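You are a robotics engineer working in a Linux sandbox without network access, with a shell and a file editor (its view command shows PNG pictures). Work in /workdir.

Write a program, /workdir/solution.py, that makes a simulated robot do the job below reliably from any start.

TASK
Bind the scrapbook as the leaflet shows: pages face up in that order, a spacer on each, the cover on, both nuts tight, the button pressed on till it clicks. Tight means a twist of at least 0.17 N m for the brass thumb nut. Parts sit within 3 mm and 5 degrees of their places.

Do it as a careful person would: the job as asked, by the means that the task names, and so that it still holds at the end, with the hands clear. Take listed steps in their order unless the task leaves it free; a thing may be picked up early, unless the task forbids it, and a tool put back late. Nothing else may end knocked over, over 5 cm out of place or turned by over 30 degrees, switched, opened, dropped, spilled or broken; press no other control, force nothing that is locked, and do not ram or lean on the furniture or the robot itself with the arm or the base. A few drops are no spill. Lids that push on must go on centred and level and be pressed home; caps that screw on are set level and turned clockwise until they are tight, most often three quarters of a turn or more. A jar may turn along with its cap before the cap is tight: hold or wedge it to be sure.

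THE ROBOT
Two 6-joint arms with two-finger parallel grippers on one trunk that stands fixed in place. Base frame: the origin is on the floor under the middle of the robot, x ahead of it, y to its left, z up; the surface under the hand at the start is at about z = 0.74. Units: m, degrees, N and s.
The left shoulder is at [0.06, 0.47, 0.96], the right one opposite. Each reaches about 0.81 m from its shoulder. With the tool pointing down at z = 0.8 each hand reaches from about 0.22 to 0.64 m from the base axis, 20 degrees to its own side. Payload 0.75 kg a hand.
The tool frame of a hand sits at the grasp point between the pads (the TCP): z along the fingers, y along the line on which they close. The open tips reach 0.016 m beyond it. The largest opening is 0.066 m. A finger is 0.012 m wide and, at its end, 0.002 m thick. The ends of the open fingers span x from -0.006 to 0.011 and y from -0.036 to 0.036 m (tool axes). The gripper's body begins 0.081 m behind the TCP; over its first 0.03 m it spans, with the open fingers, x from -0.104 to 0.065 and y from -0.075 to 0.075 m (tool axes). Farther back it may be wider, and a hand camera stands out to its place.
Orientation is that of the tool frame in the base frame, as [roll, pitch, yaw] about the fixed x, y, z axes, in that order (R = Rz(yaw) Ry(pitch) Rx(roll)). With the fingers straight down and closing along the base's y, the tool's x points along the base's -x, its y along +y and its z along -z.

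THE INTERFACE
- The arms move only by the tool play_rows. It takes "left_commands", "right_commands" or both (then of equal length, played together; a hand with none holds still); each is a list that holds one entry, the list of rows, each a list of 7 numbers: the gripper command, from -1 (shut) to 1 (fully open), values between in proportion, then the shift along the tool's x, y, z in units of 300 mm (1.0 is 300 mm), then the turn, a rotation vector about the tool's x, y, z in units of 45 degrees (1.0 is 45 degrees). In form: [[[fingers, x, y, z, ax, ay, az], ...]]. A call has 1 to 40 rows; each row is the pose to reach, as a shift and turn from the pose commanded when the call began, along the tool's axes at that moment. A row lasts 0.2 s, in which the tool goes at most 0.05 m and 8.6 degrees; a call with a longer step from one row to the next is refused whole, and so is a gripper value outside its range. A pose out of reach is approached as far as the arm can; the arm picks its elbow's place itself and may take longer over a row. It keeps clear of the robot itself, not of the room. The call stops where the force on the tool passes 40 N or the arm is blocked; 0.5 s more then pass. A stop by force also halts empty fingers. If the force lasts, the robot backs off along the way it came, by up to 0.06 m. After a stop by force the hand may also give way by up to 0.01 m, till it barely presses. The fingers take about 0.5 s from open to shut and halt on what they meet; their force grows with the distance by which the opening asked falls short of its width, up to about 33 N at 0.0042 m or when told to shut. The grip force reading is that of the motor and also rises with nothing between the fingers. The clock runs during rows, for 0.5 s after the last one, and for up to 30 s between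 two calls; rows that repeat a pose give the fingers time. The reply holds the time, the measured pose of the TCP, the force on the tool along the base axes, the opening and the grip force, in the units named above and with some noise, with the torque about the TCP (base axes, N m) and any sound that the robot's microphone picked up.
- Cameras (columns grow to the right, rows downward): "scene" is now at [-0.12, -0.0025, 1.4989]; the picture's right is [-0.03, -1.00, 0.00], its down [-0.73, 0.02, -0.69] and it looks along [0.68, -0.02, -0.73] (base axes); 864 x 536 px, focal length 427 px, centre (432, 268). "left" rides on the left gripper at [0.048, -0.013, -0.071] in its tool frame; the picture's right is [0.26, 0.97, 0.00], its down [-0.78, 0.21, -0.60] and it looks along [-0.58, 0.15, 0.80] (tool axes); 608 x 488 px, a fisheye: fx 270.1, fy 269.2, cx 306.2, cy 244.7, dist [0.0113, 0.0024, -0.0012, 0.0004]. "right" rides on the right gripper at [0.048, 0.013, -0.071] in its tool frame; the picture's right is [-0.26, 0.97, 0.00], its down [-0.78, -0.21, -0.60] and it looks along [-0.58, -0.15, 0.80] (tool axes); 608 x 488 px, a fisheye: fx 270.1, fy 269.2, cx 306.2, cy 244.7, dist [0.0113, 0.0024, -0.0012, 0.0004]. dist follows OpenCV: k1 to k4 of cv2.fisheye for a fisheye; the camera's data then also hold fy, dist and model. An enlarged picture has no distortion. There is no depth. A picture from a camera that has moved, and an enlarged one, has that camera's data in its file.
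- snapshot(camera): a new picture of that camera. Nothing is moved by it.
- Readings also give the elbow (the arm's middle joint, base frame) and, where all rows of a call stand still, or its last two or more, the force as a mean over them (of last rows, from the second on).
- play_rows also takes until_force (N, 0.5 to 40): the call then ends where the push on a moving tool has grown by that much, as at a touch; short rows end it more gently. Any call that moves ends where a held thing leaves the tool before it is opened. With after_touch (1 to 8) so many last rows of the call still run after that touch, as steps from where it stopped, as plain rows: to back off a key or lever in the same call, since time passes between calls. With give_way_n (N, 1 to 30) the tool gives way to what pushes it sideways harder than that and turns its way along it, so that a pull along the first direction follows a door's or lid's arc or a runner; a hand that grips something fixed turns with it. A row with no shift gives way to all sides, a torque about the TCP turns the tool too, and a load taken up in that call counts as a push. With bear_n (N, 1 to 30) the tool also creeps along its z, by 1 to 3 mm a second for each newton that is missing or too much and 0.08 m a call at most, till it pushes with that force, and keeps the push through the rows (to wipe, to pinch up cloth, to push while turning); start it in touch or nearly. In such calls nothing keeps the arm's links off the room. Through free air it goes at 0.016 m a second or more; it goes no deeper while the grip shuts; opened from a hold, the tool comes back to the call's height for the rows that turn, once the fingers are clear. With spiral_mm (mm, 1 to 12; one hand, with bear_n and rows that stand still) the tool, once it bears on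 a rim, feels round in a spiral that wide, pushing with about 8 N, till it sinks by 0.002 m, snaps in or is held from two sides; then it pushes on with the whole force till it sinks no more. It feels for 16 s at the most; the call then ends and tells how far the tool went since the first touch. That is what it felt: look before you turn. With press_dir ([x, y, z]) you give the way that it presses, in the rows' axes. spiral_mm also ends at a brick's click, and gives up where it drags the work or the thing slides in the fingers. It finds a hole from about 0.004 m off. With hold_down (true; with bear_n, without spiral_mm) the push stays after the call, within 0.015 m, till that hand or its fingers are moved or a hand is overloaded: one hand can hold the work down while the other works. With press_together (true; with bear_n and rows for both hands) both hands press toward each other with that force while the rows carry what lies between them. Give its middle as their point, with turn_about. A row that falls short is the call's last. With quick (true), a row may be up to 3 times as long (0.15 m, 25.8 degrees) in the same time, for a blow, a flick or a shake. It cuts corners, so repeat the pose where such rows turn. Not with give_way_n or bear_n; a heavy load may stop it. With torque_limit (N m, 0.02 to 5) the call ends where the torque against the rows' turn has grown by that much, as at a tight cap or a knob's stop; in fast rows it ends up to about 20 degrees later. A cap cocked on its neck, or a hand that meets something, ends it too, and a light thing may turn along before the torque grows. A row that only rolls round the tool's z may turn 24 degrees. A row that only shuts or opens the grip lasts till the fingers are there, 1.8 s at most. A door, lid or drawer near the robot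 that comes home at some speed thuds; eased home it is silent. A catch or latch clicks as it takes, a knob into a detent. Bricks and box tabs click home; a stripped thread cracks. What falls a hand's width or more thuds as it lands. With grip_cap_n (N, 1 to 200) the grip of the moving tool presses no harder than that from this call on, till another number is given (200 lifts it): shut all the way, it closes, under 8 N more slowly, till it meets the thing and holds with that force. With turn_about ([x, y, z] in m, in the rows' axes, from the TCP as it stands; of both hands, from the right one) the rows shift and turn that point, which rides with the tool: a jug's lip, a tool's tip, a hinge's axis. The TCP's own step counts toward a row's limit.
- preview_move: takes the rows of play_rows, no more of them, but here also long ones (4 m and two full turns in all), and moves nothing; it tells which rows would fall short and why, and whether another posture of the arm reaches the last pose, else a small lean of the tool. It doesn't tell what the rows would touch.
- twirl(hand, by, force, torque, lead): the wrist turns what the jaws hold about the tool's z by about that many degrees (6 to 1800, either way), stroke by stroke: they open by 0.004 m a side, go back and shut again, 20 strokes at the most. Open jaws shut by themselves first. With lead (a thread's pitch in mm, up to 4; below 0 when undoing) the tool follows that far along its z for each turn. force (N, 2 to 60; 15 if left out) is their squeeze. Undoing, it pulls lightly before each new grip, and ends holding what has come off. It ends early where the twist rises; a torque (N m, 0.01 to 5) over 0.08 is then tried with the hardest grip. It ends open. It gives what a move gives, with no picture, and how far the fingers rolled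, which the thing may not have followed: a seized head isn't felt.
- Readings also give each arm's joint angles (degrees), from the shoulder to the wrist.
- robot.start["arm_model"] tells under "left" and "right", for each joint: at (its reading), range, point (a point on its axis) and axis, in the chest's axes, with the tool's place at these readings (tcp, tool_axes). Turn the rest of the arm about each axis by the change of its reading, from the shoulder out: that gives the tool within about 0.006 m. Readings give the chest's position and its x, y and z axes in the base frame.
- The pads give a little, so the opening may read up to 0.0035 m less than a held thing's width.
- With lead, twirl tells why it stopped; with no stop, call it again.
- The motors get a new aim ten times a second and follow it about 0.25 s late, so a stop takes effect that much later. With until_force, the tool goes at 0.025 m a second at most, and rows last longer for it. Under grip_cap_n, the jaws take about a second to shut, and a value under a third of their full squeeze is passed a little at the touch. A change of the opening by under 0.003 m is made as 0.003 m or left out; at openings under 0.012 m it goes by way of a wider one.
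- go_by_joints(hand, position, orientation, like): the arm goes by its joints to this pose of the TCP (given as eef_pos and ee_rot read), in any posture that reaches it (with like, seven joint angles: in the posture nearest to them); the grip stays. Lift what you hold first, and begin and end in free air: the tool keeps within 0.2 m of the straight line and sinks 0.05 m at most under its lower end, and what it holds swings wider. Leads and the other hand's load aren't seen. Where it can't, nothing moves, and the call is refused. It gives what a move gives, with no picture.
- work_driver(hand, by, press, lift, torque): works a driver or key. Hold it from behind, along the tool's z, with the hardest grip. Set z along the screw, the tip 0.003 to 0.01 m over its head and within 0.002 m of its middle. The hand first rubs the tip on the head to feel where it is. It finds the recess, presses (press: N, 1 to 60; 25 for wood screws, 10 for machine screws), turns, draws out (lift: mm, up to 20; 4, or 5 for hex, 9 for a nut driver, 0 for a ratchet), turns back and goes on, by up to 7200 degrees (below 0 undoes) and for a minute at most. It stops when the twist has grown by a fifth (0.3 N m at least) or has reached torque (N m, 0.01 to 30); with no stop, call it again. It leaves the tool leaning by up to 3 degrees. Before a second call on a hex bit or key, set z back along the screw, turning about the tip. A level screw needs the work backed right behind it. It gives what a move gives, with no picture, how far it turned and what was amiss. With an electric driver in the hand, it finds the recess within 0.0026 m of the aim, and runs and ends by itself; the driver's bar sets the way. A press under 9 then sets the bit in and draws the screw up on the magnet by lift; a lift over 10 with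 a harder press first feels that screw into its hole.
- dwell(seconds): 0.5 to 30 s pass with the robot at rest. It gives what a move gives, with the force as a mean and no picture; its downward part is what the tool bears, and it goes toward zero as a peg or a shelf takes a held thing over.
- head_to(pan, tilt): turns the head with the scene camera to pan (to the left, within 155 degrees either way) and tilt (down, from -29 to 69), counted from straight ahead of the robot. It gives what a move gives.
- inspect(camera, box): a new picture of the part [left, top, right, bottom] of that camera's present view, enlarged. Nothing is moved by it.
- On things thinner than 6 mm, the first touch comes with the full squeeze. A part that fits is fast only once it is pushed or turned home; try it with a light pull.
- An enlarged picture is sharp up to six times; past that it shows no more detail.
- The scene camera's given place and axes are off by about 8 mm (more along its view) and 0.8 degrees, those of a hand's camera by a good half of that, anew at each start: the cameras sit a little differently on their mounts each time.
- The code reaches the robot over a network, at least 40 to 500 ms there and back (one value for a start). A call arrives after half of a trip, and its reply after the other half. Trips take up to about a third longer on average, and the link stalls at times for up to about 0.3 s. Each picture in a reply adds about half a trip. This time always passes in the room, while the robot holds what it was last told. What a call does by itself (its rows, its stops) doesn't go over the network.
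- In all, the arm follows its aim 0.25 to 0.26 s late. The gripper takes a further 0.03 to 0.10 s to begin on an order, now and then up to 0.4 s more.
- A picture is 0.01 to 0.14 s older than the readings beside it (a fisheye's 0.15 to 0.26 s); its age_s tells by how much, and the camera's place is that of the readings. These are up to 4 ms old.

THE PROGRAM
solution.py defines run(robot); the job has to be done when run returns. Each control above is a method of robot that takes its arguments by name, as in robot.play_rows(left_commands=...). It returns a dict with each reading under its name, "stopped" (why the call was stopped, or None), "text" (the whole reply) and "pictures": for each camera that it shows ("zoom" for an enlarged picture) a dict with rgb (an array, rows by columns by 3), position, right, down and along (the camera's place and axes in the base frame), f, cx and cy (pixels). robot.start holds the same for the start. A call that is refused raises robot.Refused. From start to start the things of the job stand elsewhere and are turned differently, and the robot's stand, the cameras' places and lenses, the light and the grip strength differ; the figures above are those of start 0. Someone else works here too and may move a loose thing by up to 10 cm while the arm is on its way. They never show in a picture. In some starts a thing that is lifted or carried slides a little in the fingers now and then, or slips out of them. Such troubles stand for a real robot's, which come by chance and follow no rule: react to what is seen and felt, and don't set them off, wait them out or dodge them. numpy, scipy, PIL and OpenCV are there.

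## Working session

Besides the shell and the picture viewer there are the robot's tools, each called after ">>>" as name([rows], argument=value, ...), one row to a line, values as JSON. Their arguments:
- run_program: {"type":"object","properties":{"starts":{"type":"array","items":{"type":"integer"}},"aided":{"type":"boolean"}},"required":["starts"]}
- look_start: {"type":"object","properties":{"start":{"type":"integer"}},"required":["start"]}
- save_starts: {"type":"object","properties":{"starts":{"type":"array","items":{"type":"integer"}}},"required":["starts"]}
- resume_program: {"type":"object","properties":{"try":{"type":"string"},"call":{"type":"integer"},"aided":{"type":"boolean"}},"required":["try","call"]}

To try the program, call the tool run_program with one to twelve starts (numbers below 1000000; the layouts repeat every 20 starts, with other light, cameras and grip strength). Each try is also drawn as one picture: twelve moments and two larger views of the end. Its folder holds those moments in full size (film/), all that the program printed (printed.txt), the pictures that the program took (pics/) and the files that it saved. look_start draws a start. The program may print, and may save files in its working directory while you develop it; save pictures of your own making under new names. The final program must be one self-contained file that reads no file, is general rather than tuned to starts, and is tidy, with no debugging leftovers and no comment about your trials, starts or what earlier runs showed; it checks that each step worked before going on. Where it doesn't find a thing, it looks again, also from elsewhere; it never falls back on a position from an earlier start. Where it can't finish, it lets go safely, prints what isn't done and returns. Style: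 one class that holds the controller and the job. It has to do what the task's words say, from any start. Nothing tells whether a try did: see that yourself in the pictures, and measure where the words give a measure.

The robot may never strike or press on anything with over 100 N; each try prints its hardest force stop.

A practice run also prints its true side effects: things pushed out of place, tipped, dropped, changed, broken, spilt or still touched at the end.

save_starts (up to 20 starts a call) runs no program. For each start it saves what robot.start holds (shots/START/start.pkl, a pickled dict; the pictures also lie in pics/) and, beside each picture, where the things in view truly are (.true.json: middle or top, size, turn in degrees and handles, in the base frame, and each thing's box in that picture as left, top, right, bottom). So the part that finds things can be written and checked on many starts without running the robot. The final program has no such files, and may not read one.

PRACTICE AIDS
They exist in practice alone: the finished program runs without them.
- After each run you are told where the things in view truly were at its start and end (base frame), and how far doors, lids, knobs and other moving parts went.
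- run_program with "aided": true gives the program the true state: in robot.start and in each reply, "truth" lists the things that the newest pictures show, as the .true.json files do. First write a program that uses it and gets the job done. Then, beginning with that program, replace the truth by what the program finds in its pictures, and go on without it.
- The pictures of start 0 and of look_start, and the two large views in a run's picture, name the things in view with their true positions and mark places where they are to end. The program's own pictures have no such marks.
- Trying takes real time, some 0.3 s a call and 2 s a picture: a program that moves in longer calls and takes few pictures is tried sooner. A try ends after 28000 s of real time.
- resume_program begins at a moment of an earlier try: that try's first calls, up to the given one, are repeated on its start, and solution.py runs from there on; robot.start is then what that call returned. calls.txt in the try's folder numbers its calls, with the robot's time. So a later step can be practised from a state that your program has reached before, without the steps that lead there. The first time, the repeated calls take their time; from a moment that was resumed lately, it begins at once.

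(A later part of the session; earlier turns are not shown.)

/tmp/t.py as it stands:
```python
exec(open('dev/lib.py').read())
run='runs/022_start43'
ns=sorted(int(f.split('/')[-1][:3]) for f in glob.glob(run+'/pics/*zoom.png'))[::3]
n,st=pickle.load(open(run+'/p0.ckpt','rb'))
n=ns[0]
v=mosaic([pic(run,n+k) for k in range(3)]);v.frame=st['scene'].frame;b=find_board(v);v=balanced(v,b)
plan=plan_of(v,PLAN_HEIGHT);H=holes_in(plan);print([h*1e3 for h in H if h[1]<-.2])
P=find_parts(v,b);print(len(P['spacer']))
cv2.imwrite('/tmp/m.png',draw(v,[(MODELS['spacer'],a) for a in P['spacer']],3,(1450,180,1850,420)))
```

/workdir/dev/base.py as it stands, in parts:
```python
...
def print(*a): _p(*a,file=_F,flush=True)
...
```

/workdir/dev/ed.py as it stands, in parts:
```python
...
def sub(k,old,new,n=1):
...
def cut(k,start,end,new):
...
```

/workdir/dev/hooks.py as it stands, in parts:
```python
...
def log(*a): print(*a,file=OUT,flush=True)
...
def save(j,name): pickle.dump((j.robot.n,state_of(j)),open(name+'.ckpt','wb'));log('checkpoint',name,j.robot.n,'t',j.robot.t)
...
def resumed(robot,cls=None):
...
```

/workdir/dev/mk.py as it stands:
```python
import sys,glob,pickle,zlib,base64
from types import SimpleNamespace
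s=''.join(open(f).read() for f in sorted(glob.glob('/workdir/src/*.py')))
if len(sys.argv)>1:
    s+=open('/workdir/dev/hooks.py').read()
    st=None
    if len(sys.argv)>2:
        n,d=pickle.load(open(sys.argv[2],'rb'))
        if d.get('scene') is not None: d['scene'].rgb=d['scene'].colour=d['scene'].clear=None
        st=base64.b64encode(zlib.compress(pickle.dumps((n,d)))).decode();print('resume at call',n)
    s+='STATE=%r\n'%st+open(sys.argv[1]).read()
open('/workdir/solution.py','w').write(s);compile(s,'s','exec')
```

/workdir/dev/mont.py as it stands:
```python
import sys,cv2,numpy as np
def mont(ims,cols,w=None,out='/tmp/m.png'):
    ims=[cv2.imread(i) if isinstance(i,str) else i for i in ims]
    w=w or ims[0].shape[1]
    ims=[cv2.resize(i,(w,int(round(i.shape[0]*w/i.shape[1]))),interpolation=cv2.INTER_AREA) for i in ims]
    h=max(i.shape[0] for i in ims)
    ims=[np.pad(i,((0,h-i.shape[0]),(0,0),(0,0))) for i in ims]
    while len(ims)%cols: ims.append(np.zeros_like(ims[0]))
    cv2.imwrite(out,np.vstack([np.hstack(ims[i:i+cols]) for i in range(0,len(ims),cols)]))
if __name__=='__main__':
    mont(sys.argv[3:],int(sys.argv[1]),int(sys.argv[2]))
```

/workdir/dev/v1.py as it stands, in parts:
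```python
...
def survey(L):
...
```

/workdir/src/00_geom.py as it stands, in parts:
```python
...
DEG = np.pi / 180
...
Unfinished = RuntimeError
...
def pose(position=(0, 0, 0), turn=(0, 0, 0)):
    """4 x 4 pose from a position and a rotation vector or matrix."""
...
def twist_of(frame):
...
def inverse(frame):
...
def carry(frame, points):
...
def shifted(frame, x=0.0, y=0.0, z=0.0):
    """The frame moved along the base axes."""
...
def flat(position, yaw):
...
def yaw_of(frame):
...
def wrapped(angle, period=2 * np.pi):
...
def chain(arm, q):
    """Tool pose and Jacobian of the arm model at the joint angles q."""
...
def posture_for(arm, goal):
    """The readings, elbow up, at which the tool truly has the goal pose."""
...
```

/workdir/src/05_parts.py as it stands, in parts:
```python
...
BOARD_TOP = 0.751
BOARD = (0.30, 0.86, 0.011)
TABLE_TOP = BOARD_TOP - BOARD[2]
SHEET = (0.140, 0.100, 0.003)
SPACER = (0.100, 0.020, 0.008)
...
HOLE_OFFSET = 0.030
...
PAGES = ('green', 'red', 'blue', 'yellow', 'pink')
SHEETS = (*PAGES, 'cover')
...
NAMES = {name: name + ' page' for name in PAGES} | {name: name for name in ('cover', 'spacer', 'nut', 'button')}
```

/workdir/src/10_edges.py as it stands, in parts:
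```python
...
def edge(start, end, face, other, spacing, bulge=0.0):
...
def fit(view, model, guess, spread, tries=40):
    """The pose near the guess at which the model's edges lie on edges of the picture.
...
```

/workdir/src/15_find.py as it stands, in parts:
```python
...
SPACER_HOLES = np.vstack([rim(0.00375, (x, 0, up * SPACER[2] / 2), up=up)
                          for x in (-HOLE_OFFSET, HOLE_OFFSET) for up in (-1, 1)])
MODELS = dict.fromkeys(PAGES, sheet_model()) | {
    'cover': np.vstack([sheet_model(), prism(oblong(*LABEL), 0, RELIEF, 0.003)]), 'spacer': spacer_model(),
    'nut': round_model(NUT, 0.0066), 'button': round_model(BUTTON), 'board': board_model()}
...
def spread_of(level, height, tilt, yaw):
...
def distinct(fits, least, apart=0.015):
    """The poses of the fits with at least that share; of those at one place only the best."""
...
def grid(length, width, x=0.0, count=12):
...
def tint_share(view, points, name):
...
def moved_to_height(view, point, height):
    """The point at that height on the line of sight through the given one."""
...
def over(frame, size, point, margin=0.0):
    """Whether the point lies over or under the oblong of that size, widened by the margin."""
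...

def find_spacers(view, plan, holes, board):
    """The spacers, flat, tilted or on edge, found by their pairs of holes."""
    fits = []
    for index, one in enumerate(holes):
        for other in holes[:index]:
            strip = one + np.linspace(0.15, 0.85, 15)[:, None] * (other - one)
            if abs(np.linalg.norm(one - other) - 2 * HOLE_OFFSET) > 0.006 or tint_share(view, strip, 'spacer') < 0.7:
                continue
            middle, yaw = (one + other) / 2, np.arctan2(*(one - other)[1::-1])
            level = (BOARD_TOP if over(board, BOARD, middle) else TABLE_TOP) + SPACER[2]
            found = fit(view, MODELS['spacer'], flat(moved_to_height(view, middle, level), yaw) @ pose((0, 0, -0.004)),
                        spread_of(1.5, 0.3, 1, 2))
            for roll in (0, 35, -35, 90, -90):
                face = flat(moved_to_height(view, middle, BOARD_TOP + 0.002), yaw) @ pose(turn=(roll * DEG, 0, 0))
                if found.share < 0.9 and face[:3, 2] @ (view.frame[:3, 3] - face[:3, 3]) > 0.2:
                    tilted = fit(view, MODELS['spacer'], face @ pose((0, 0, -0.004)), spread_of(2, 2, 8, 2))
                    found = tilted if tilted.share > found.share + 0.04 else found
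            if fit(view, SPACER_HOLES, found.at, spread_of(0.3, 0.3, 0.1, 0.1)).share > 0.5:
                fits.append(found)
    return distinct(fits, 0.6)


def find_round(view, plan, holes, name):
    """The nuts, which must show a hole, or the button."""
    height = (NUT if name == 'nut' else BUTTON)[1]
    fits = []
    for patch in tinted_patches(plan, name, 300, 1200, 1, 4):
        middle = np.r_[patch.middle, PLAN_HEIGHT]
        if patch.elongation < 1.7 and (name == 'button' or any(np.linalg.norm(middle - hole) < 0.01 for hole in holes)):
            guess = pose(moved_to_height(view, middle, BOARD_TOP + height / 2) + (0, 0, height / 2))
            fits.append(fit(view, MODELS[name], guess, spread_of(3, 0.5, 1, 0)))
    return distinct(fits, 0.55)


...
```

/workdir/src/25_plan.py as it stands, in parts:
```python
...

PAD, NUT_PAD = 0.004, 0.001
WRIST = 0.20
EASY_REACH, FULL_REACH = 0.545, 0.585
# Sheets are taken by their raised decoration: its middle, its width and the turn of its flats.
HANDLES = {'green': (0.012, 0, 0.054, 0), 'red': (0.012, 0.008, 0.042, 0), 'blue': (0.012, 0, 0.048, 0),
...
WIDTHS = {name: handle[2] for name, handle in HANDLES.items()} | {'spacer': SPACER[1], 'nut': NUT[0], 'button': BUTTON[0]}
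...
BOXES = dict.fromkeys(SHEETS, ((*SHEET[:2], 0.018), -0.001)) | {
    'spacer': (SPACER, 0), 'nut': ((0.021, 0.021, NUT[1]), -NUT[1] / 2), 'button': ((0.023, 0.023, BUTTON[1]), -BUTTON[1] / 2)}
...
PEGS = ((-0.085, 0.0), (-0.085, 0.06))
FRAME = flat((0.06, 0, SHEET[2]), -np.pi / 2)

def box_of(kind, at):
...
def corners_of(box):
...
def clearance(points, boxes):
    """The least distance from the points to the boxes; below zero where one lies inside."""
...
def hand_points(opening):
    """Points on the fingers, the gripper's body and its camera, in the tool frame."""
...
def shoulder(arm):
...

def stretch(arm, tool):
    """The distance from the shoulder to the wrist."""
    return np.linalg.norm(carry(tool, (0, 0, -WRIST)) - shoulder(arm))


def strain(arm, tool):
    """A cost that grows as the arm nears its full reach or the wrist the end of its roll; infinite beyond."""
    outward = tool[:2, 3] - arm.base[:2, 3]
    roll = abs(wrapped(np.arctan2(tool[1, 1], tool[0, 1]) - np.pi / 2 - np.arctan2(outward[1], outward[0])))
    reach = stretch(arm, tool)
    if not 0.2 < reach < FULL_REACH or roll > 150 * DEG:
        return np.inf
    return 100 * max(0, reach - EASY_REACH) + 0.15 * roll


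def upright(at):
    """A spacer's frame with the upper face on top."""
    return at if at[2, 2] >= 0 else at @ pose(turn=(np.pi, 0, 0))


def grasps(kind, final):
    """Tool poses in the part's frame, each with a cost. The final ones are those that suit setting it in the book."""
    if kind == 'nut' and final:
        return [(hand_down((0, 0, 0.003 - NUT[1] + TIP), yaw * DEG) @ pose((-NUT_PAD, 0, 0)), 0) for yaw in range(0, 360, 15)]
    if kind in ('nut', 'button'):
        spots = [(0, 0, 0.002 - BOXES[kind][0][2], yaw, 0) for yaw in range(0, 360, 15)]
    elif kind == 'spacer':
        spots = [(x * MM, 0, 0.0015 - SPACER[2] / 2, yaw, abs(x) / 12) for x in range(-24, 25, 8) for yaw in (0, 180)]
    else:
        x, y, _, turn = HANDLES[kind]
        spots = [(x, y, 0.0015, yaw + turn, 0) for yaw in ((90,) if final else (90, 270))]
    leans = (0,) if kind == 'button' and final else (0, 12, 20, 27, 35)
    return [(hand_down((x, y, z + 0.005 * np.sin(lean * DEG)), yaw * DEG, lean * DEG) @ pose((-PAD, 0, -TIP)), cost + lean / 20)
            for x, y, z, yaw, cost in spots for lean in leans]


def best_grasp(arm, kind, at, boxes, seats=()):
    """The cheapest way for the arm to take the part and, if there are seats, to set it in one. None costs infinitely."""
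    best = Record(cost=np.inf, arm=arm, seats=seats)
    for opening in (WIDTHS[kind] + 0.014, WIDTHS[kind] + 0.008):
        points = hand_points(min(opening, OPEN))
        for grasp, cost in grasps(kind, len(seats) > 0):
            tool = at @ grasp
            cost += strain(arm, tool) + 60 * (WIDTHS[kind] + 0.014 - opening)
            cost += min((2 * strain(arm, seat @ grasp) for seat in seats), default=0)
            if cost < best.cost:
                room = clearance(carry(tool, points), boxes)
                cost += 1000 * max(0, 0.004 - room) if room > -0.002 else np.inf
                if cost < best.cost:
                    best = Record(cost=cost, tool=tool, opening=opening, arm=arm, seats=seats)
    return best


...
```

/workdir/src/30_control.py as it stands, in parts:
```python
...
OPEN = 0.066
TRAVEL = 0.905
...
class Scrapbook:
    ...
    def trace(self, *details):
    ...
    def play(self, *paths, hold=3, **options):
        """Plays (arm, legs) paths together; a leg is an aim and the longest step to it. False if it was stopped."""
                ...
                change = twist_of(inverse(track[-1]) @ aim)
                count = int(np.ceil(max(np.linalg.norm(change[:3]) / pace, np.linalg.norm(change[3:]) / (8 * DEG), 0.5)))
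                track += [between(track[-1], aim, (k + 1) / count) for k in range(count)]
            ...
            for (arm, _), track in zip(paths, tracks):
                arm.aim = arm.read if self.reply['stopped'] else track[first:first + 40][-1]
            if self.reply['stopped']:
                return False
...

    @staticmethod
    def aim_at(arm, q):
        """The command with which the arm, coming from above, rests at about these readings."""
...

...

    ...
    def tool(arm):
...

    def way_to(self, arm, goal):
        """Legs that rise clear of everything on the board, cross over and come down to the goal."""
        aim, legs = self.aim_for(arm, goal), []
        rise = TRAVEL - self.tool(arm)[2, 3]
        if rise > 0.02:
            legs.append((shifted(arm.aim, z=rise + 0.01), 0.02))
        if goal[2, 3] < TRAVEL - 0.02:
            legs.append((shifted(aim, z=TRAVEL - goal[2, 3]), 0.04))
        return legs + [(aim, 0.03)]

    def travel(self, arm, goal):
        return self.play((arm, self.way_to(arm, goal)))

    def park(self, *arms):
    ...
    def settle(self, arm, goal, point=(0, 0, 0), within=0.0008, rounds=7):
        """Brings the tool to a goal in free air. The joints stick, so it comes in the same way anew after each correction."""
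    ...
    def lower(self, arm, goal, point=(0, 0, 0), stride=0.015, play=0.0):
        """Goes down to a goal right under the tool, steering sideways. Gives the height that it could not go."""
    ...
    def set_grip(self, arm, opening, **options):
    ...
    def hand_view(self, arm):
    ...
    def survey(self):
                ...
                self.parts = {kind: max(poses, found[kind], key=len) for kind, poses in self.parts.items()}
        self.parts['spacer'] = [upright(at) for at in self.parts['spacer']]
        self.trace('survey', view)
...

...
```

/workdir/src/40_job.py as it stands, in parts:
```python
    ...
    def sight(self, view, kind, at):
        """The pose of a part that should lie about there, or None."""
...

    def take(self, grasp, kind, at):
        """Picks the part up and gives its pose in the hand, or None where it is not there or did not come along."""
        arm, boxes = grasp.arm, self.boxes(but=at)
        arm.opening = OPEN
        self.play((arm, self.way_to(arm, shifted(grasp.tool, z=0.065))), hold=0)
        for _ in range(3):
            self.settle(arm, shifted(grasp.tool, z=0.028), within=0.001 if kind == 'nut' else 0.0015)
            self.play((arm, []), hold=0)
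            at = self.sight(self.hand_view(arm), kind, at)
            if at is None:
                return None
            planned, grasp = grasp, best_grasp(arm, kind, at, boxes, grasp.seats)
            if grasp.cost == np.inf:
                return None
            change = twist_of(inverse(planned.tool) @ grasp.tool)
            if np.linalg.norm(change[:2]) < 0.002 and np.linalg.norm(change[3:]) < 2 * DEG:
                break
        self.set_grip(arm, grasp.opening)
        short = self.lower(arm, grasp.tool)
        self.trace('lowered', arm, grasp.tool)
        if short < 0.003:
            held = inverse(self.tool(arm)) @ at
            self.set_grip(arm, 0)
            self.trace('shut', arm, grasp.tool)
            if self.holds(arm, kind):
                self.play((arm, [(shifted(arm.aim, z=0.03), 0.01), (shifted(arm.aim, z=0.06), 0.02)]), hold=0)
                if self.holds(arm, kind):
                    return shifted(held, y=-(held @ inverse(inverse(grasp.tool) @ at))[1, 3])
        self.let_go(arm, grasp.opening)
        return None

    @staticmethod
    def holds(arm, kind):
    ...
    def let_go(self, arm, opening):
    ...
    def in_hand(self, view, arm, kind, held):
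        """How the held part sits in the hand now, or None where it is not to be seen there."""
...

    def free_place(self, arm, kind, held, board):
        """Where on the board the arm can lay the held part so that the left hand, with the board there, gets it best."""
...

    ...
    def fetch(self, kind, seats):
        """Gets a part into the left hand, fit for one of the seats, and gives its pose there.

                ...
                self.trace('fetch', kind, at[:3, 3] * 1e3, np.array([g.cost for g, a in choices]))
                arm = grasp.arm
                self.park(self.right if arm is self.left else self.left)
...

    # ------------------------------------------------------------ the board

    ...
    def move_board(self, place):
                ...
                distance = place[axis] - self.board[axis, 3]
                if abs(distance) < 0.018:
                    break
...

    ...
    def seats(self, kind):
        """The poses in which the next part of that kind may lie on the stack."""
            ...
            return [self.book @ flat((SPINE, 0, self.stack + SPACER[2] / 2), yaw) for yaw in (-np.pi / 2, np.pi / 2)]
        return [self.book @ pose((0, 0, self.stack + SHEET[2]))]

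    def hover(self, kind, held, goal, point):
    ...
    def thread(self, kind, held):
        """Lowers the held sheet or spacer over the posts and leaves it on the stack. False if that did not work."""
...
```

View /tmp/m.png

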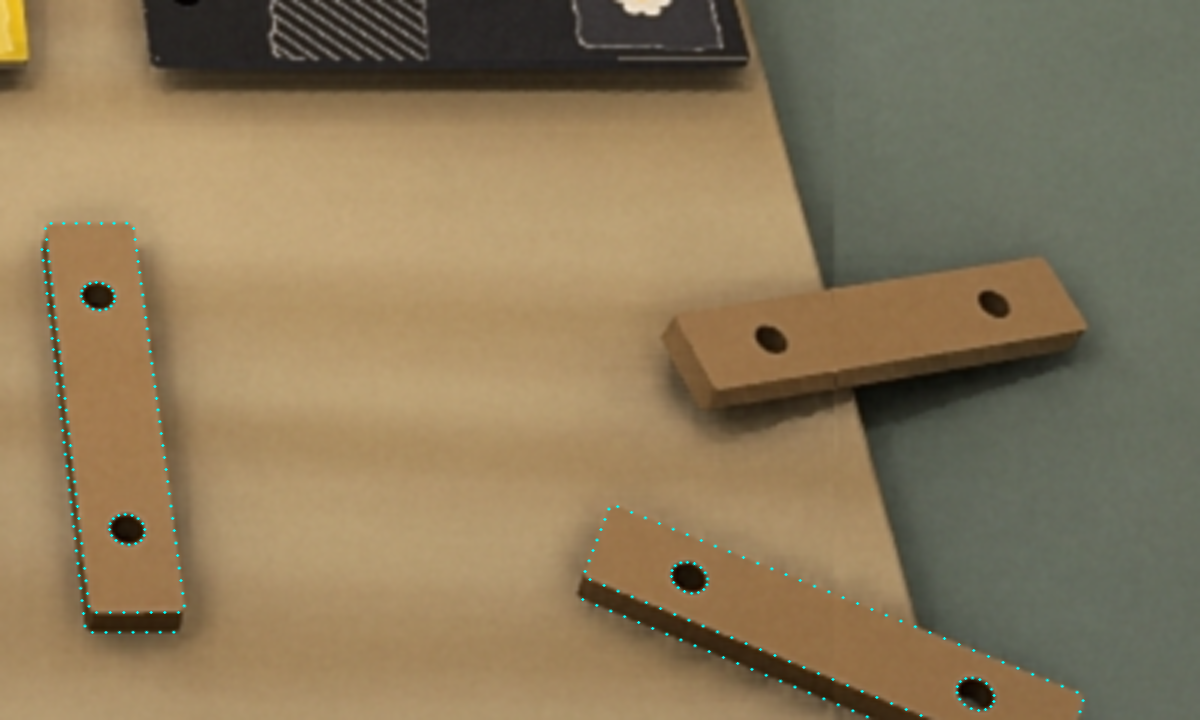

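```bash
cd /workdir && PYTHONPATH=dev python3 - <<'E'
from ed import *
cut('15',"def find_spacers","def find_round",'''def spacer_between(view, holes, height, rise, roll):
    """The spacer whose holes are seen there, if they are about that high, one by rise above the other; else None."""
    one, other = (moved_to_height(view, hole, height + up * rise / 2) for hole, up in zip(holes, (1, -1)))
    span = one - other
    face = flat((one + other) / 2, np.arctan2(span[1], span[0])) @ pose(turn=(0, -rise / 0.06, 0)) @ pose(turn=(roll, 0, 0))
    if abs(np.linalg.norm(span) - 2 * HOLE_OFFSET) > 0.005 or face[:3, 2] @ (view.frame[:3, 3] - face[:3, 3]) < 0.2:
        return None
    return face @ pose((0, 0, -SPACER[2] / 2))


def find_spacers(view, holes, board):
    """The spacers, found by their pairs of holes: flat, tipped over the board's edge, rolled or on edge."""
    fits = []
    for pair in [(one, other) for index, one in enumerate(holes) for other in holes[:index]]:
        strip = pair[0] + np.linspace(0.15, 0.85, 15)[:, None] * (pair[1] - pair[0])
        if abs(np.linalg.norm(pair[0] - pair[1]) - 2 * HOLE_OFFSET) > 0.016 or tint_share(view, strip, 'spacer') < 0.7:
            continue
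        level = (BOARD_TOP if over(board, BOARD, strip[7]) else TABLE_TOP) + SPACER[2]
        ways = [(level, 0, 0, spread_of(1.5, 0.3, 1, 2))]
        ways += [(BOARD_TOP + 0.006, rise, 0, spread_of(2, 2, 4, 2)) for rise in (-0.01, 0.01)]
        ways += [(BOARD_TOP + 0.002, 0, roll * DEG, spread_of(2, 2, 8, 2)) for roll in (0, 35, -35, 90, -90)]
        found = Record(share=0.0)
        for height, rise, roll, spread in ways:
            guess = spacer_between(view, pair, height, rise, roll)
            if guess is not None and found.share < 0.9:
                other = fit(view, MODELS['spacer'], guess, spread)
                found = other if other.share > found.share + 0.04 else found
        if found.share > 0 and fit(view, SPACER_HOLES, found.at, spread_of(0.3, 0.3, 0.1, 0.1)).share > 0.5:
            fits.append(found)
    return distinct(fits, 0.6)


''')
sub('15',"find_spacers(view, plan, holes, board)","find_spacers(view, holes, board)")
sub('25',"return 100 * max(0, reach - EASY_REACH) + 0.15 * roll","return 100 * max(0, reach - EASY_REACH) + 0.25 * roll ** 2")
sub('25',"best = Record(cost=cost, tool=tool, opening=opening, arm=arm, seats=seats)","best = Record(cost=cost, grip=grasp, opening=opening, arm=arm, seats=seats)")
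sub('25','''def grasps(kind, final):''','''def levelled(at):
    """The pose without the slight tilts that are only errors of the fit."""
    roll, pitch, yaw = Rotation.from_matrix(at[:3, :3]).as_euler('xyz')
    angles = roll * (abs(roll) > 5 * DEG), pitch * (abs(pitch) > 2.5 * DEG), yaw
    return pose(at[:3, 3], Rotation.from_euler('xyz', angles).as_matrix())


def grasps(kind, final):''')
cut('30',"    def way_to(","    def travel(",'''    def way_to(self, arm, goal):
        """Legs that rise clear of everything on the board, cross over and come down to the goal."""
        q = posture_for(arm, goal)
        aim = self.aim_at(arm, q)
        start = shifted(arm.aim, z=max(0, TRAVEL - self.tool(arm)[2, 3]))
        end = shifted(aim, z=max(0, TRAVEL - goal[2, 3]))
        legs = [(start, 0.02), (end, 0.04), (aim, 0.03)]
        if abs(q[5] - arm.q[5]) > 90 * DEG:
            legs.insert(1, (pose((start + end)[:3, 3] / 2, chain(arm, (q + arm.q) / 2)[0][:3, :3]), 0.04))
        return legs

''')
sub('30',"np.linalg.norm(change[3:]) / (8 * DEG), 0.5)))","np.linalg.norm(change[3:]) / (8 * DEG)) - 1e-6))")
sub('30',"""                arm.aim = arm.read if self.reply['stopped'] else track[first:first + 40][-1]
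""","""                arm.aim = track[first:first + 40][-1]
                behind = twist_of(inverse(arm.read) @ arm.aim)
                if self.reply['stopped'] or np.linalg.norm(behind[:3]) > 0.08 or np.linalg.norm(behind[3:]) > 15 * DEG:
                    self.trace('behind', self.reply['text'][:300])
                    arm.aim = arm.read
""")
sub('30',"self.parts['spacer'] = [upright(at) for at in self.parts['spacer']]","self.parts = {kind: [levelled(upright(at)) for at in poses] for kind, poses in self.parts.items()}")
cut('40',"    def take(","    @staticmethod\n    def holds",'''    def take(self, grasp, kind, at):
        """Picks the part up and gives its pose in the hand, or None where it is not there or did not come along."""
        arm, boxes = grasp.arm, self.boxes(but=at)
        arm.opening = OPEN
        self.play((arm, self.way_to(arm, shifted(at @ grasp.grip, z=0.065))), hold=0)
        for _ in range(4):
            planned = at @ grasp.grip
            off = self.settle(arm, shifted(planned, z=0.028), within=0.001 if kind == 'nut' else 0.0015)
            self.play((arm, []), hold=0)
            at = self.sight(self.hand_view(arm), kind, at)
            if at is None:
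                return None
            at = levelled(at)
            change = twist_of(inverse(planned) @ at @ grasp.grip)
            if off < 0.003 and np.linalg.norm(change[:2]) < 0.002 and np.linalg.norm(change[3:]) < 2.5 * DEG:
                break
        else:
            return None
        self.set_grip(arm, grasp.opening)
        short = self.lower(arm, at @ grasp.grip)
        self.trace('lowered', arm, at @ grasp.grip)
        if short < 0.003:
            held = inverse(self.tool(arm)) @ at
            self.set_grip(arm, 0)
            if self.holds(arm, kind):
                self.play((arm, [(shifted(arm.aim, z=0.03), 0.01)]), hold=0)
                if self.holds(arm, kind):
                    return shifted(held, y=-(held @ grasp.grip)[1, 3])
        self.let_go(arm, grasp.opening)
        return None

''')
sub('40',"arm, boxes = grasp.arm, self.boxes(but=at)","arm = grasp.arm")
sub('40',"if abs(distance) < 0.018:","if abs(distance) < (0.015, 0.025)[axis]:")
E
python3 /tmp/t.py | tail -1;  python3 dev/v1.py 40 43 44 45 47 49 52 55 57 58 | cut -c83-200
cat > dev/e9.py <<'E'
def run(robot):
    j=resumed(robot);j.survey()
    for i,k in list(enumerate([k for p in PAGES for k in (p,'spacer')]+['cover']))[5:]:
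        held=j.fetch(k,j.seats(k));ok=j.thread(k,held);log('thread',k,ok)
        if not ok: break
        save(j,'p%d'%i)
    j.survey();save(j,'stack')
E
python3 dev/mk.py dev/e9.py runs/022_start43/p4.ckpt
```

```text
5
spacer 5 5 [-2.   1.2  3.4] 90 90;    nut 2 2    button 1 1   t 1.7
spacer 5 5    nut 2 2    button 1 1   t 2.0
spacer 5 5    nut 2 2    button 1 1   t 1.4
spacer 5 5 [-0.5  0.5  0.6] 25 36;    nut 2 2    button 1 1   t 1.5
spacer 5 5    nut 2 2    button 1 1   t 1.7
spacer 5 5    nut 2 2    button 1 1   t 2.0
spacer 5 5    nut 2 2    button 1 1   t 1.6
spacer 5 5 [-1.   0.3  1.4] 27 34;    nut 2 2    button 1 1   t 1.8
spacer 5 5 [ 3.7 -0.1 -4.7] 29 19;    nut 2 2    button 1 1   t 1.7
spacer 5 5    nut 2 2    button 1 1   t 1.7
resume at call 294
```

>>> resume_program(try="022_start43", call=294)

```text
start 43: the program crashed; ended at 801 s after 216 calls; force stops 0; side effects: none; picture: runs/023_start43/film.png
truly, at the start (base frame, m): green leaf page middle [0.56, 0.38, 0.763], turned -90.0 degrees; spacer strip middle [0.41, -0.12, 0.755], turned -88.0 degrees; red heart page middle [0.56, 0.21, 0.763], turned -90.0 degrees; spacer strip middle [0.41, -0.175, 0.755], turned -93.0 degrees; blue domino page middle [0.41, 0.38, 0.763], turned -90.0 degrees; spacer strip middle [0.41, -0.23, 0.755], turned -90.0 degrees; yellow house page middle [0.56, -0.15, 0.763], turned -90.0 degrees; spacer strip middle [0.433, -0.398, 0.755], turned 15.0 degrees; pink tile page middle [0.41, 0.21, 0.763], turned -90.0 degrees; spacer strip middle [0.352, -0.375, 0.755], turned -28.0 degrees; black front cover middle [0.56, -0.32, 0.763], turned -90.0 degrees; brass thumb nut middle [0.455, -0.022, 0.757], turned -143.0 degrees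; brass thumb nut middle [0.395, -0.07, 0.757], turned -102.0 degrees; orange cover button middle [0.391, 0.102, 0.756], turned 16.0 degrees; glue book project board middle [0.485, 0.03, 0.749], turned -90.0 degrees; back cover with posts middle [0.545, 0.03, 0.788], turned -90.0 degrees
truly, at the end (base frame, m): green leaf page middle [0.502, 0.137, 0.76], turned -90.0 degrees; spacer strip middle [0.503, 0.197, 0.762], turned -90.0 degrees; red heart page middle [0.503, 0.139, 0.771], turned -90.0 degrees; spacer strip middle [0.503, 0.199, 0.773], turned -90.0 degrees; blue domino page middle [0.504, 0.138, 0.782], turned -90.0 degrees; spacer strip middle [0.373, -0.125, 0.755], turned -90.0 degrees; yellow house page middle [0.362, -0.043, 0.756], turned 0.0 degrees; spacer strip middle [0.397, -0.299, 0.754], turned 16.0 degrees; pink tile page middle [0.373, 0.311, 0.763], turned -90.0 degrees; spacer strip middle [0.503, 0.199, 0.784], turned 90.0 degrees; black front cover middle [0.519, -0.215, 0.763], turned -90.0 degrees; brass thumb nut middle [0.415, 0.081, 0.757], turned -143.0 degrees; brass thumb nut middle [0.358, 0.034, 0.757], turned -102.0 degrees; orange cover button middle [0.35, 0.211, 0.756], turned 19.0 degrees; glue book project board middle [0.444, 0.138, 0.749], turned -90.0 degrees; back cover with posts middle [0.503, 0.138, 0.788], turned -90.0 degrees
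Traceback (most recent call last):
  File "solution.py", line 1344, in run
    held=j.fetch(k,j.seats(k));ok=j.thread(k,held);log('thread',k,ok)
  File "solution.py", line 1154, in fetch
    raise Unfinished(f'the {NAMES[kind]} could not be picked up')
RuntimeError: the yellow page could not be picked up
```

```bash
cd /workdir && cat runs/023_start43/out.txt | grep -v "checkp\|at tips\|shut\|settled" | cut -c1-125
```

```text
298 survey t 474 [430.5 137.8] 0.2 gr0 re0 bl1 ye1 pi1 co1 sp3 nu2 bu1 
298   fetch spacer [ 305.7 -270.7  755. ] [inf inf 0.2 inf inf 0.  inf inf 0.9]
302   sight spacer sh 0.98 n 142 at [ 306.4 -269.6  754.8] d [ 0.7  1.  -0.2] [-1.1 -2.6  0.1]
306   lowered r miss [-0.9  0.8  0.8] [0.4 0.2 0.2]  F [2. 0. 3.] gap 34.0 D 338
310   held spacer sh 0.88 n 61 at [311.1  -4.  815.2] d [ 0.1 -0.   0.5] [-0.3  0.1 -0.1]
317   fetch spacer [311.   -2.7 755. ] [inf inf 0.2 inf inf 0.9 0.2 0.  0.3]
323   sight spacer sh 0.99 n 111 at [308.7  -4.3 755. ] d [-2.3 -1.7  0. ] [ 0.1 -0.   0.1]
326   sight spacer sh 0.98 n 141 at [308.4  -4.4 755.1] d [-0.3 -0.1  0.1] [ 0.5 -0.9  0.1]
330   lowered l miss [ 0.7 -0.3  0.2] [-0.5 -0.4  0. ]  F [-5.  8.  2.] gap 33.8 D 545
334   held spacer sh 0.93 n 71 at [487.9 198.3 873.4] d [-0.5  0.2  0.2] [ 1.5  0.3 -0. ]
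339   held spacer sh 0.97 n 67 at [490.  198.8 839.1] d [ 0.  0. -0.] [ 0.1 -0.   0. ]
345   threaded l miss [1.  0.2 1.1] [-0.  -0.2  0.2]  F [-0.  1.  2.] gap 18.8 D 524
346   held spacer sh 0.91 n 67 at [489.2 198.6 818.8] d [ 0.1 -0.   0.1] [0.2 0.3 0.1]
350   seated l miss [ 1.2  0.2 -0.4] [-0.  -0.1  0.2]  F [-3.  2.  4.] gap 18.8 D 520
354   sight spacer sh 0.80 n 90 at [489.  198.5 784.4] d [-1.2 -0.3  1.6] [ 0.4  0.4 -0.1]
thread spacer True
354   fetch yellow [506.2 -46.4 762.2] [inf inf 1.9]
359   sight yellow sh 0.99 n 158 at [506.4 -46.3 761.7] d [ 0.2  0.1 -0.5] [-0.1  0.1 -0.2]
363   lowered r miss [-0.   0.4 -0.4] [ 0.3 -0.9  0.3]  F [-7. -9.  2.] gap 47.8 D 537
367   held yellow sh 0.93 n 105 at [348.9 -42.2 819.5] d [-0.3  0.1 -0.2] [-0.1 -0.   0.1]
373   fetch yellow [351.2 -42.5 754. ] [inf 1.3 0.1]
377   sight yellow sh 1.00 n 112 at [349.3 -45.4 754.7] d [-1.9 -2.9  0.7] [-0.2  0.1  0.2]
380   sight yellow sh 0.99 n 110 at [349.2 -45.2 754.6] d [-0.1  0.1 -0.1] [-0.2  0.   0. ]
384   lowered r miss [0.6 0.3 0. ] [ 0.2 -0.1  0.1]  F [-0.  0.  2.] gap 47.6 D 532
388   held yellow sh 0.96 n 85 at [349.6 -41.8 819.2] d [-0.5  0.2  0.4] [ 0.1 -0.2  0. ]
393   fetch yellow [351.2 -42.5 754. ] [inf 1.3 0.1]
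397   sight yellow sh 0.99 n 111 at [350.6 -44.3 754.4] d [-0.6 -1.8  0.4] [-0.2  0.1  0.1]
401   lowered r miss [ 0.6 -0.6  0. ] [ 0.  -0.1  0.4]  F [1. 2. 3.] gap 47.8 D 533
405   held yellow sh 1.00 n 88 at [349.7 -43.1 818.8] d [-0.5  0.4  0.6] [-0.  -0.1  0. ]
410   fetch yellow [351.2 -42.5 754. ] [inf 1.3 0.1]
414   sight yellow sh 1.00 n 111 at [350.9 -43.  754.7] d [-0.3 -0.5  0.7] [-0.2  0.1  0.1]
418   lowered r miss [ 1.2 -0.3  1. ] [-0.1 -0.3  0.2]  F [-1. -0.  2.] gap 47.8 D 534
422   held yellow sh 0.98 n 86 at [349.6 -41.9 817. ] d [-0.5  0.4 -0. ] [ 0.3 -0.2  0. ]
428   fetch yellow [351.2 -42.5 754. ] [inf 1.3 0.1]
432   sight yellow sh 1.00 n 112 at [348.7 -45.4 754.4] d [-2.5 -2.8  0.4] [-0.2  0.2 -0.4]
435   sight yellow sh 0.99 n 111 at [348.5 -45.4 754.5] d [-0.2 -0.1  0.1] [-0.1  0.1 -0. ]
439   lowered r miss [ 0.3 -0.5 -0.4] [-0.2  0.2 -0.1]  F [1. 1. 3.] gap 47.8 D 530
443   held yellow sh 0.99 n 87 at [349.5 -42.1 820.8] d [-0.5  0.3  1.1] [ 0.3 -0.3  0.2]
449   fetch yellow [351.2 -42.5 754. ] [inf 1.3 0.1]
453   sight yellow sh 0.99 n 109 at [351.2 -42.1 754.7] d [0.  0.5 0.7] [-0.2  0.1 -0.2]
457   lowered r miss [1.  1.5 0.4] [ 0.3 -0.2 -0.2]  F [-3. -4.  2.] gap 47.8 D 535
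461   held yellow sh 0.97 n 91 at [348.8 -42.4 815.4] d [-0.6  0.3 -0.1] [-0.3 -0.3 -0. ]
467   fetch yellow [351.2 -42.5 754. ] [inf 1.3 0.1]
471   sight yellow sh 0.99 n 111 at [350.7 -45.3 754.7] d [-0.5 -2.8  0.7] [-0.2  0.1 -0.4]
474   sight yellow sh 0.99 n 109 at [350.7 -45.2 754.6] d [ 0.   0.1 -0.1] [-0.2  0.1 -0. ]
478   lowered r miss [1.3 1.7 2. ] [ 0.7 -0.4  0. ]  F [-7. -9.  3.] gap 47.8 D 533
482   held yellow sh 0.95 n 84 at [350.  -41.5 818.1] d [-0.6  0.6  0.1] [-0.2  0.1  0. ]
489   fetch yellow [351.2 -42.5 754. ] [inf 1.3 0.1]
493   sight yellow sh 1.00 n 111 at [351.1 -45.6 754.6] d [-0.1 -3.1  0.6] [-0.2  0.1 -1.1]
496   sight yellow sh 0.99 n 109 at [351.3 -45.9 754.6] d [ 0.2 -0.3 -0. ] [-0.3  0.1 -0.1]
500   lowered r miss [1.6 1.  2.1] [ 0.5 -0.4  0.3]  F [-3. -6.  2.] gap 47.8 D 532
504   held yellow sh 0.95 n 83 at [350.5 -41.  817.1] d [-0.5  0.1 -0.2] [-0.3  0.2  0.1]
```

```bash
cd /workdir && PYTHONPATH=dev python3 - <<'E'
from ed import *
cut('25',"def stretch(","def upright",'''def stretch(arm, tools):
    """The distance from the shoulder to the wrist, for one tool pose or an array of them."""
    return np.linalg.norm(tools[..., :3, 3] - WRIST * tools[..., :3, 2] - shoulder(arm), axis=-1)


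def strain(arm, tools):
    """A cost that grows as the arm nears its full reach or the wrist the end of its roll; infinite beyond."""
    outward = tools[..., :2, 3] - arm.base[:2, 3]
    roll = wrapped(np.arctan2(-tools[..., 0, 1], tools[..., 1, 1]) - np.arctan2(outward[..., 1], outward[..., 0]))
    reach = stretch(arm, tools)
    cost = 100 * np.maximum(0, reach - EASY_REACH) + 0.25 * roll ** 2
    return np.where((reach > 0.2) & (reach < FULL_REACH) & (np.abs(roll) < 150 * DEG), cost, np.inf)


''')
sub('25',"PAD, NUT_PAD = 0.004, 0.001\n","PAD, NUT_PAD = 0.004, 0.001\n# What it costs to lay a part down and take it anew, beside the costs of grasps.\nHOP = 5\n")
cut('40',"    def free_place(","    # ------------------------------------------------------------ the board",'''    def free_place(self, arm, kind, held, but=None):
        """Where the arm can lay the held part so that the left hand gets it best, or None. A sheet may go on free risers."""
        size, middle = BOXES[kind]
        height = SHEET[2] if kind in SHEETS else size[2] / 2 - middle
        level = [flat((x, y, height), yaw * DEG) for x in np.arange(-0.12, 0.121, 0.01)
                 for y in np.arange(-0.40, 0.401, 0.01) for yaw in range(0, 360, 30)]
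        raised = [riser @ flat((0, 0, 0), yaw) for riser in self.risers for yaw in (0, np.pi) if kind in SHEETS]
        places = self.board @ np.array(level + raised)
        cost = strain(arm, places @ inverse(held))
        places, cost = places[cost < np.inf], cost[cost < np.inf]
        cost += 3 * stretch(self.left, places) + np.min([strain(self.left, places @ grip) + price + HOP * (not final)
                                                         for final in (True, False) for grip, price in grasps(kind, final)], axis=0)
        margin = {'spacer': (0.012, 0.03), 'nut': (0.03, 0.03), 'button': (0.03, 0.03)}.get(kind, (0.012, 0.012))
        outline, hand = grid(*np.add(size[:2], margin), count=21), carry(inverse(held), hand_points(WIDTHS[kind] + 0.01))
        boxes = self.boxes(but)
        risers = [(self.board @ riser @ pose((0, 0, -0.007)), RISERS) for riser in self.risers]
        for at in places[np.argsort(cost)[:np.isfinite(cost).sum()]]:
            below = carry(at, outline) * (1, 1, 0) + (0, 0, BOARD_TOP + 0.003)
            on_risers = at[2, 3] > BOARD_TOP + height + 0.003
            if (over(self.board, BOARD, corners_of(box_of(kind, at)), 0.012).all()
                    and clearance(below, boxes[3:] + risers * (not on_risers)) > 0 and clearance(carry(at, hand), boxes) > 0.002):
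                return at
        return None

    def lay_down(self, arm, kind, held, at):
        """Lays the held part at that place. False if it was lost on the way."""
        self.play((arm, self.way_to(arm, shifted(at @ inverse(held), z=0.065))))
        held = self.in_hand(self.hand_view(arm), arm, kind, held) if self.holds(arm, kind) else None
        if held is None:
            return False
        goal = at @ inverse(held)
        self.settle(arm, shifted(goal, z=0.028), held[:3, 3], within=0.002)
        self.lower(arm, shifted(goal, z=0.001), held[:3, 3])
        self.let_go(arm, WIDTHS[kind] + 0.01)
        self.parts[kind].append(at)
        return True

    def choose(self, kind, poses, seats):
        """The best grasp on one of these parts, counting the hops that it leaves to do, and that part's pose."""
        ways = [(self.left, seats, 0)] * bool(seats) + [(self.left, (), HOP), (self.right, (), 2 * HOP)]
        choices = [(best_grasp(arm, kind, at, self.boxes(but=at), targets), at, hops) for at in poses for arm, targets, hops in ways]
        self.trace('choose', kind, np.array([choice[0].cost for choice in choices]))
        return min(choices, key=lambda choice: choice[0].cost + choice[2] - 20 * choice[1][1, 3])[:2]

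    def fetch(self, kind, seats):
        """Gets a part into the left hand, fit for one of the seats, and gives its pose there.

        A part that lies too far or awkwardly for that is first laid somewhere better, by either hand.
        Where there is no room to do so, the small part that is most in the way goes first.
        """
        for _ in range(12):
            if self.parts[kind]:
                moved, (grasp, at) = kind, self.choose(kind, self.parts[kind], seats)
                if grasp.cost < np.inf and not grasp.seats:
                    place = self.free_place(grasp.arm, kind, inverse(grasp.grip), but=at)
                    small = [(other, at) for other in ('nut', 'button', 'spacer') for at in self.parts[other]]
                    if place is None and small:
                        moved, at = min(small, key=lambda pair: np.linalg.norm(pair[1][:2, 3] - PASSING))
                        grasp, at = self.choose(moved, [at], ())
                        place = grasp.cost < np.inf and self.free_place(grasp.arm, moved, inverse(grasp.grip), but=at)
                if grasp.cost < np.inf and (grasp.seats or place is not None):
                    held = self.take(grasp, moved, at)
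                    if held is not None and grasp.seats:
                        return held
                    if held is not None and self.lay_down(grasp.arm, moved, held, place):
                        continue
            self.survey()
        raise Unfinished(f'the {NAMES[kind]} could not be picked up')

''')
sub('40',"        arm = grasp.arm\n        arm.opening = OPEN\n","        arm, listed = grasp.arm, at\n        self.park(self.right if arm is self.left else self.left)\n        arm.opening = OPEN\n")
sub('40',"                if self.holds(arm, kind):\n                    return shifted","                if self.holds(arm, kind):\n                    self.parts[kind] = [other for other in self.parts[kind] if other is not listed]\n                    return shifted")
sub('25',"FRAME = flat(","RISERS = (0.10, 0.09, 0.008)\n# Where both hands reach the board best.\nPASSING = (0.35, 0.0)\nFRAME = flat(")
sub('40','''        return [self.book @ pose((0, 0, self.stack + SHEET[2]))]
''','''        return [self.book @ pose((0, 0, self.stack + SHEET[2]))]
''')
E
cat > dev/e9.py <<'E'
def run(robot):
    j=resumed(robot)
    for i,k in list(enumerate([k for p in PAGES for k in (p,'spacer')]+['cover']))[6:]:
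        held=j.fetch(k,j.seats(k));ok=j.thread(k,held);log('thread',k,ok)
        if not ok: break
        save(j,'p%d'%i)
    j.survey();save(j,'stack')
E
python3 dev/mk.py dev/e9.py runs/023_start43/p5.ckpt
cat > /tmp/t.py <<'E'
exec(open('dev/lib.py').read())
n,st=pickle.load(open('runs/023_start43/p5.ckpt','rb'));j=Scrapbook.__new__(Scrapbook);vars(j).update(st)
t0=time.time();g,at=j.choose('yellow',j.parts['yellow'],j.seats('yellow'));print(g.arm.hand,g.cost,time.time()-t0)
p=j.free_place(g.arm,'yellow',inverse(g.grip),but=at);print(p[:3,3],yaw_of(p)/DEG,time.time()-t0);j.parts['yellow']=[p]
g,at=j.choose('yellow',j.parts['yellow'],j.seats('yellow'));print(g.arm.hand,g.cost,g.seats!=())
p=j.free_place(g.arm,'yellow',inverse(g.grip),but=at);print(p[:3,3],yaw_of(p)/DEG,time.time()-t0)
for k in('spacer','nut'):
  g,at=j.choose(k,j.parts[k],());p=j.free_place(g.arm,k,inverse(g.grip),but=at);print(g.arm.hand,at[:3,3],p[:3,3],yaw_of(p)/DEG,time.time()-t0)
E
python3 /tmp/t.py
```

```text
resume at call 354
right 1.895508687634356 0.005227088928222656
[ 0.34 -0.04  0.75] 0.21898946745084974 0.7744801044464111
left 1.0653878917243458 False
[0.35 0.49 0.76] 90.2348762047513 5.448218584060669
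right [ 0.36 -0.13  0.76] [ 0.31 -0.16  0.76] -59.781010532549146 6.379628658294678
left [0.4  0.08 0.76] [0.31 0.41 0.76] 0.21898946745084974 6.83758544921875
```

```bash
cd /workdir && PYTHONPATH=dev python3 - <<'E'
from ed import *
sub('40',"raised = [riser @ flat((0, 0, 0), yaw) for riser in self.risers for yaw in (0, np.pi) if kind in SHEETS]","raised = [flat(riser[:3, 3], yaw * DEG) for riser in self.risers for yaw in range(0, 360, 30) if kind in SHEETS]")
E
python3 /tmp/t.py; python3 dev/mk.py dev/e9.py runs/023_start43/p5.ckpt
```

```text
right 1.895508687634356 0.006255388259887695
[ 0.34 -0.04  0.75] 0.21898946745084974 0.908149003982544
left 1.0653878917243458 False
[0.35 0.49 0.76] 0.21898946745084974 1.166961908340454
right [ 0.36 -0.13  0.76] [ 0.31 -0.16  0.76] -59.781010532549146 2.279670238494873
left [0.4  0.08 0.76] [0.31 0.41 0.76] 0.21898946745084974 2.8437881469726562
resume at call 354
```

>>> resume_program(try="023_start43", call=354)

```text
start 43: the program ran to its end; ended at 1046 s after 302 calls; force stops 0; side effects: none; picture: runs/024_start43/film.png
truly, at the start (base frame, m): green leaf page middle [0.56, 0.38, 0.763], turned -90.0 degrees; spacer strip middle [0.41, -0.12, 0.755], turned -88.0 degrees; red heart page middle [0.56, 0.21, 0.763], turned -90.0 degrees; spacer strip middle [0.41, -0.175, 0.755], turned -93.0 degrees; blue domino page middle [0.41, 0.38, 0.763], turned -90.0 degrees; spacer strip middle [0.41, -0.23, 0.755], turned -90.0 degrees; yellow house page middle [0.56, -0.15, 0.763], turned -90.0 degrees; spacer strip middle [0.433, -0.398, 0.755], turned 15.0 degrees; pink tile page middle [0.41, 0.21, 0.763], turned -90.0 degrees; spacer strip middle [0.352, -0.375, 0.755], turned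 -28.0 degrees; black front cover middle [0.56, -0.32, 0.763], turned -90.0 degrees; brass thumb nut middle [0.455, -0.022, 0.757], turned -143.0 degrees; brass thumb nut middle [0.395, -0.07, 0.757], turned -102.0 degrees; orange cover button middle [0.391, 0.102, 0.756], turned 16.0 degrees; glue book project board middle [0.485, 0.03, 0.749], turned -90.0 degrees; back cover with posts middle [0.545, 0.03, 0.788], turned -90.0 degrees
truly, at the end (base frame, m): green leaf page middle [0.502, 0.138, 0.76], turned -90.0 degrees; spacer strip middle [0.503, 0.198, 0.762], turned -90.0 degrees; red heart page middle [0.503, 0.139, 0.771], turned -90.0 degrees; blue domino page middle [0.504, 0.138, 0.782], turned -90.0 degrees; spacer strip middle [0.502, 0.199, 0.794], turned 90.0 degrees; yellow house page middle [0.502, 0.139, 0.792], turned -90.0 degrees; spacer strip middle [0.503, 0.199, 0.805], turned 90.0 degrees; pink tile page middle [0.503, 0.139, 0.803], turned -90.0 degrees; black front cover middle [0.502, 0.139, 0.814], turned -90.0 degrees; brass thumb nut middle [0.415, 0.081, 0.757], turned -143.0 degrees; brass thumb nut middle [0.356, 0.047, 0.757], turned -111.0 degrees; orange cover button middle [0.35, 0.211, 0.756], turned 19.0 degrees
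```

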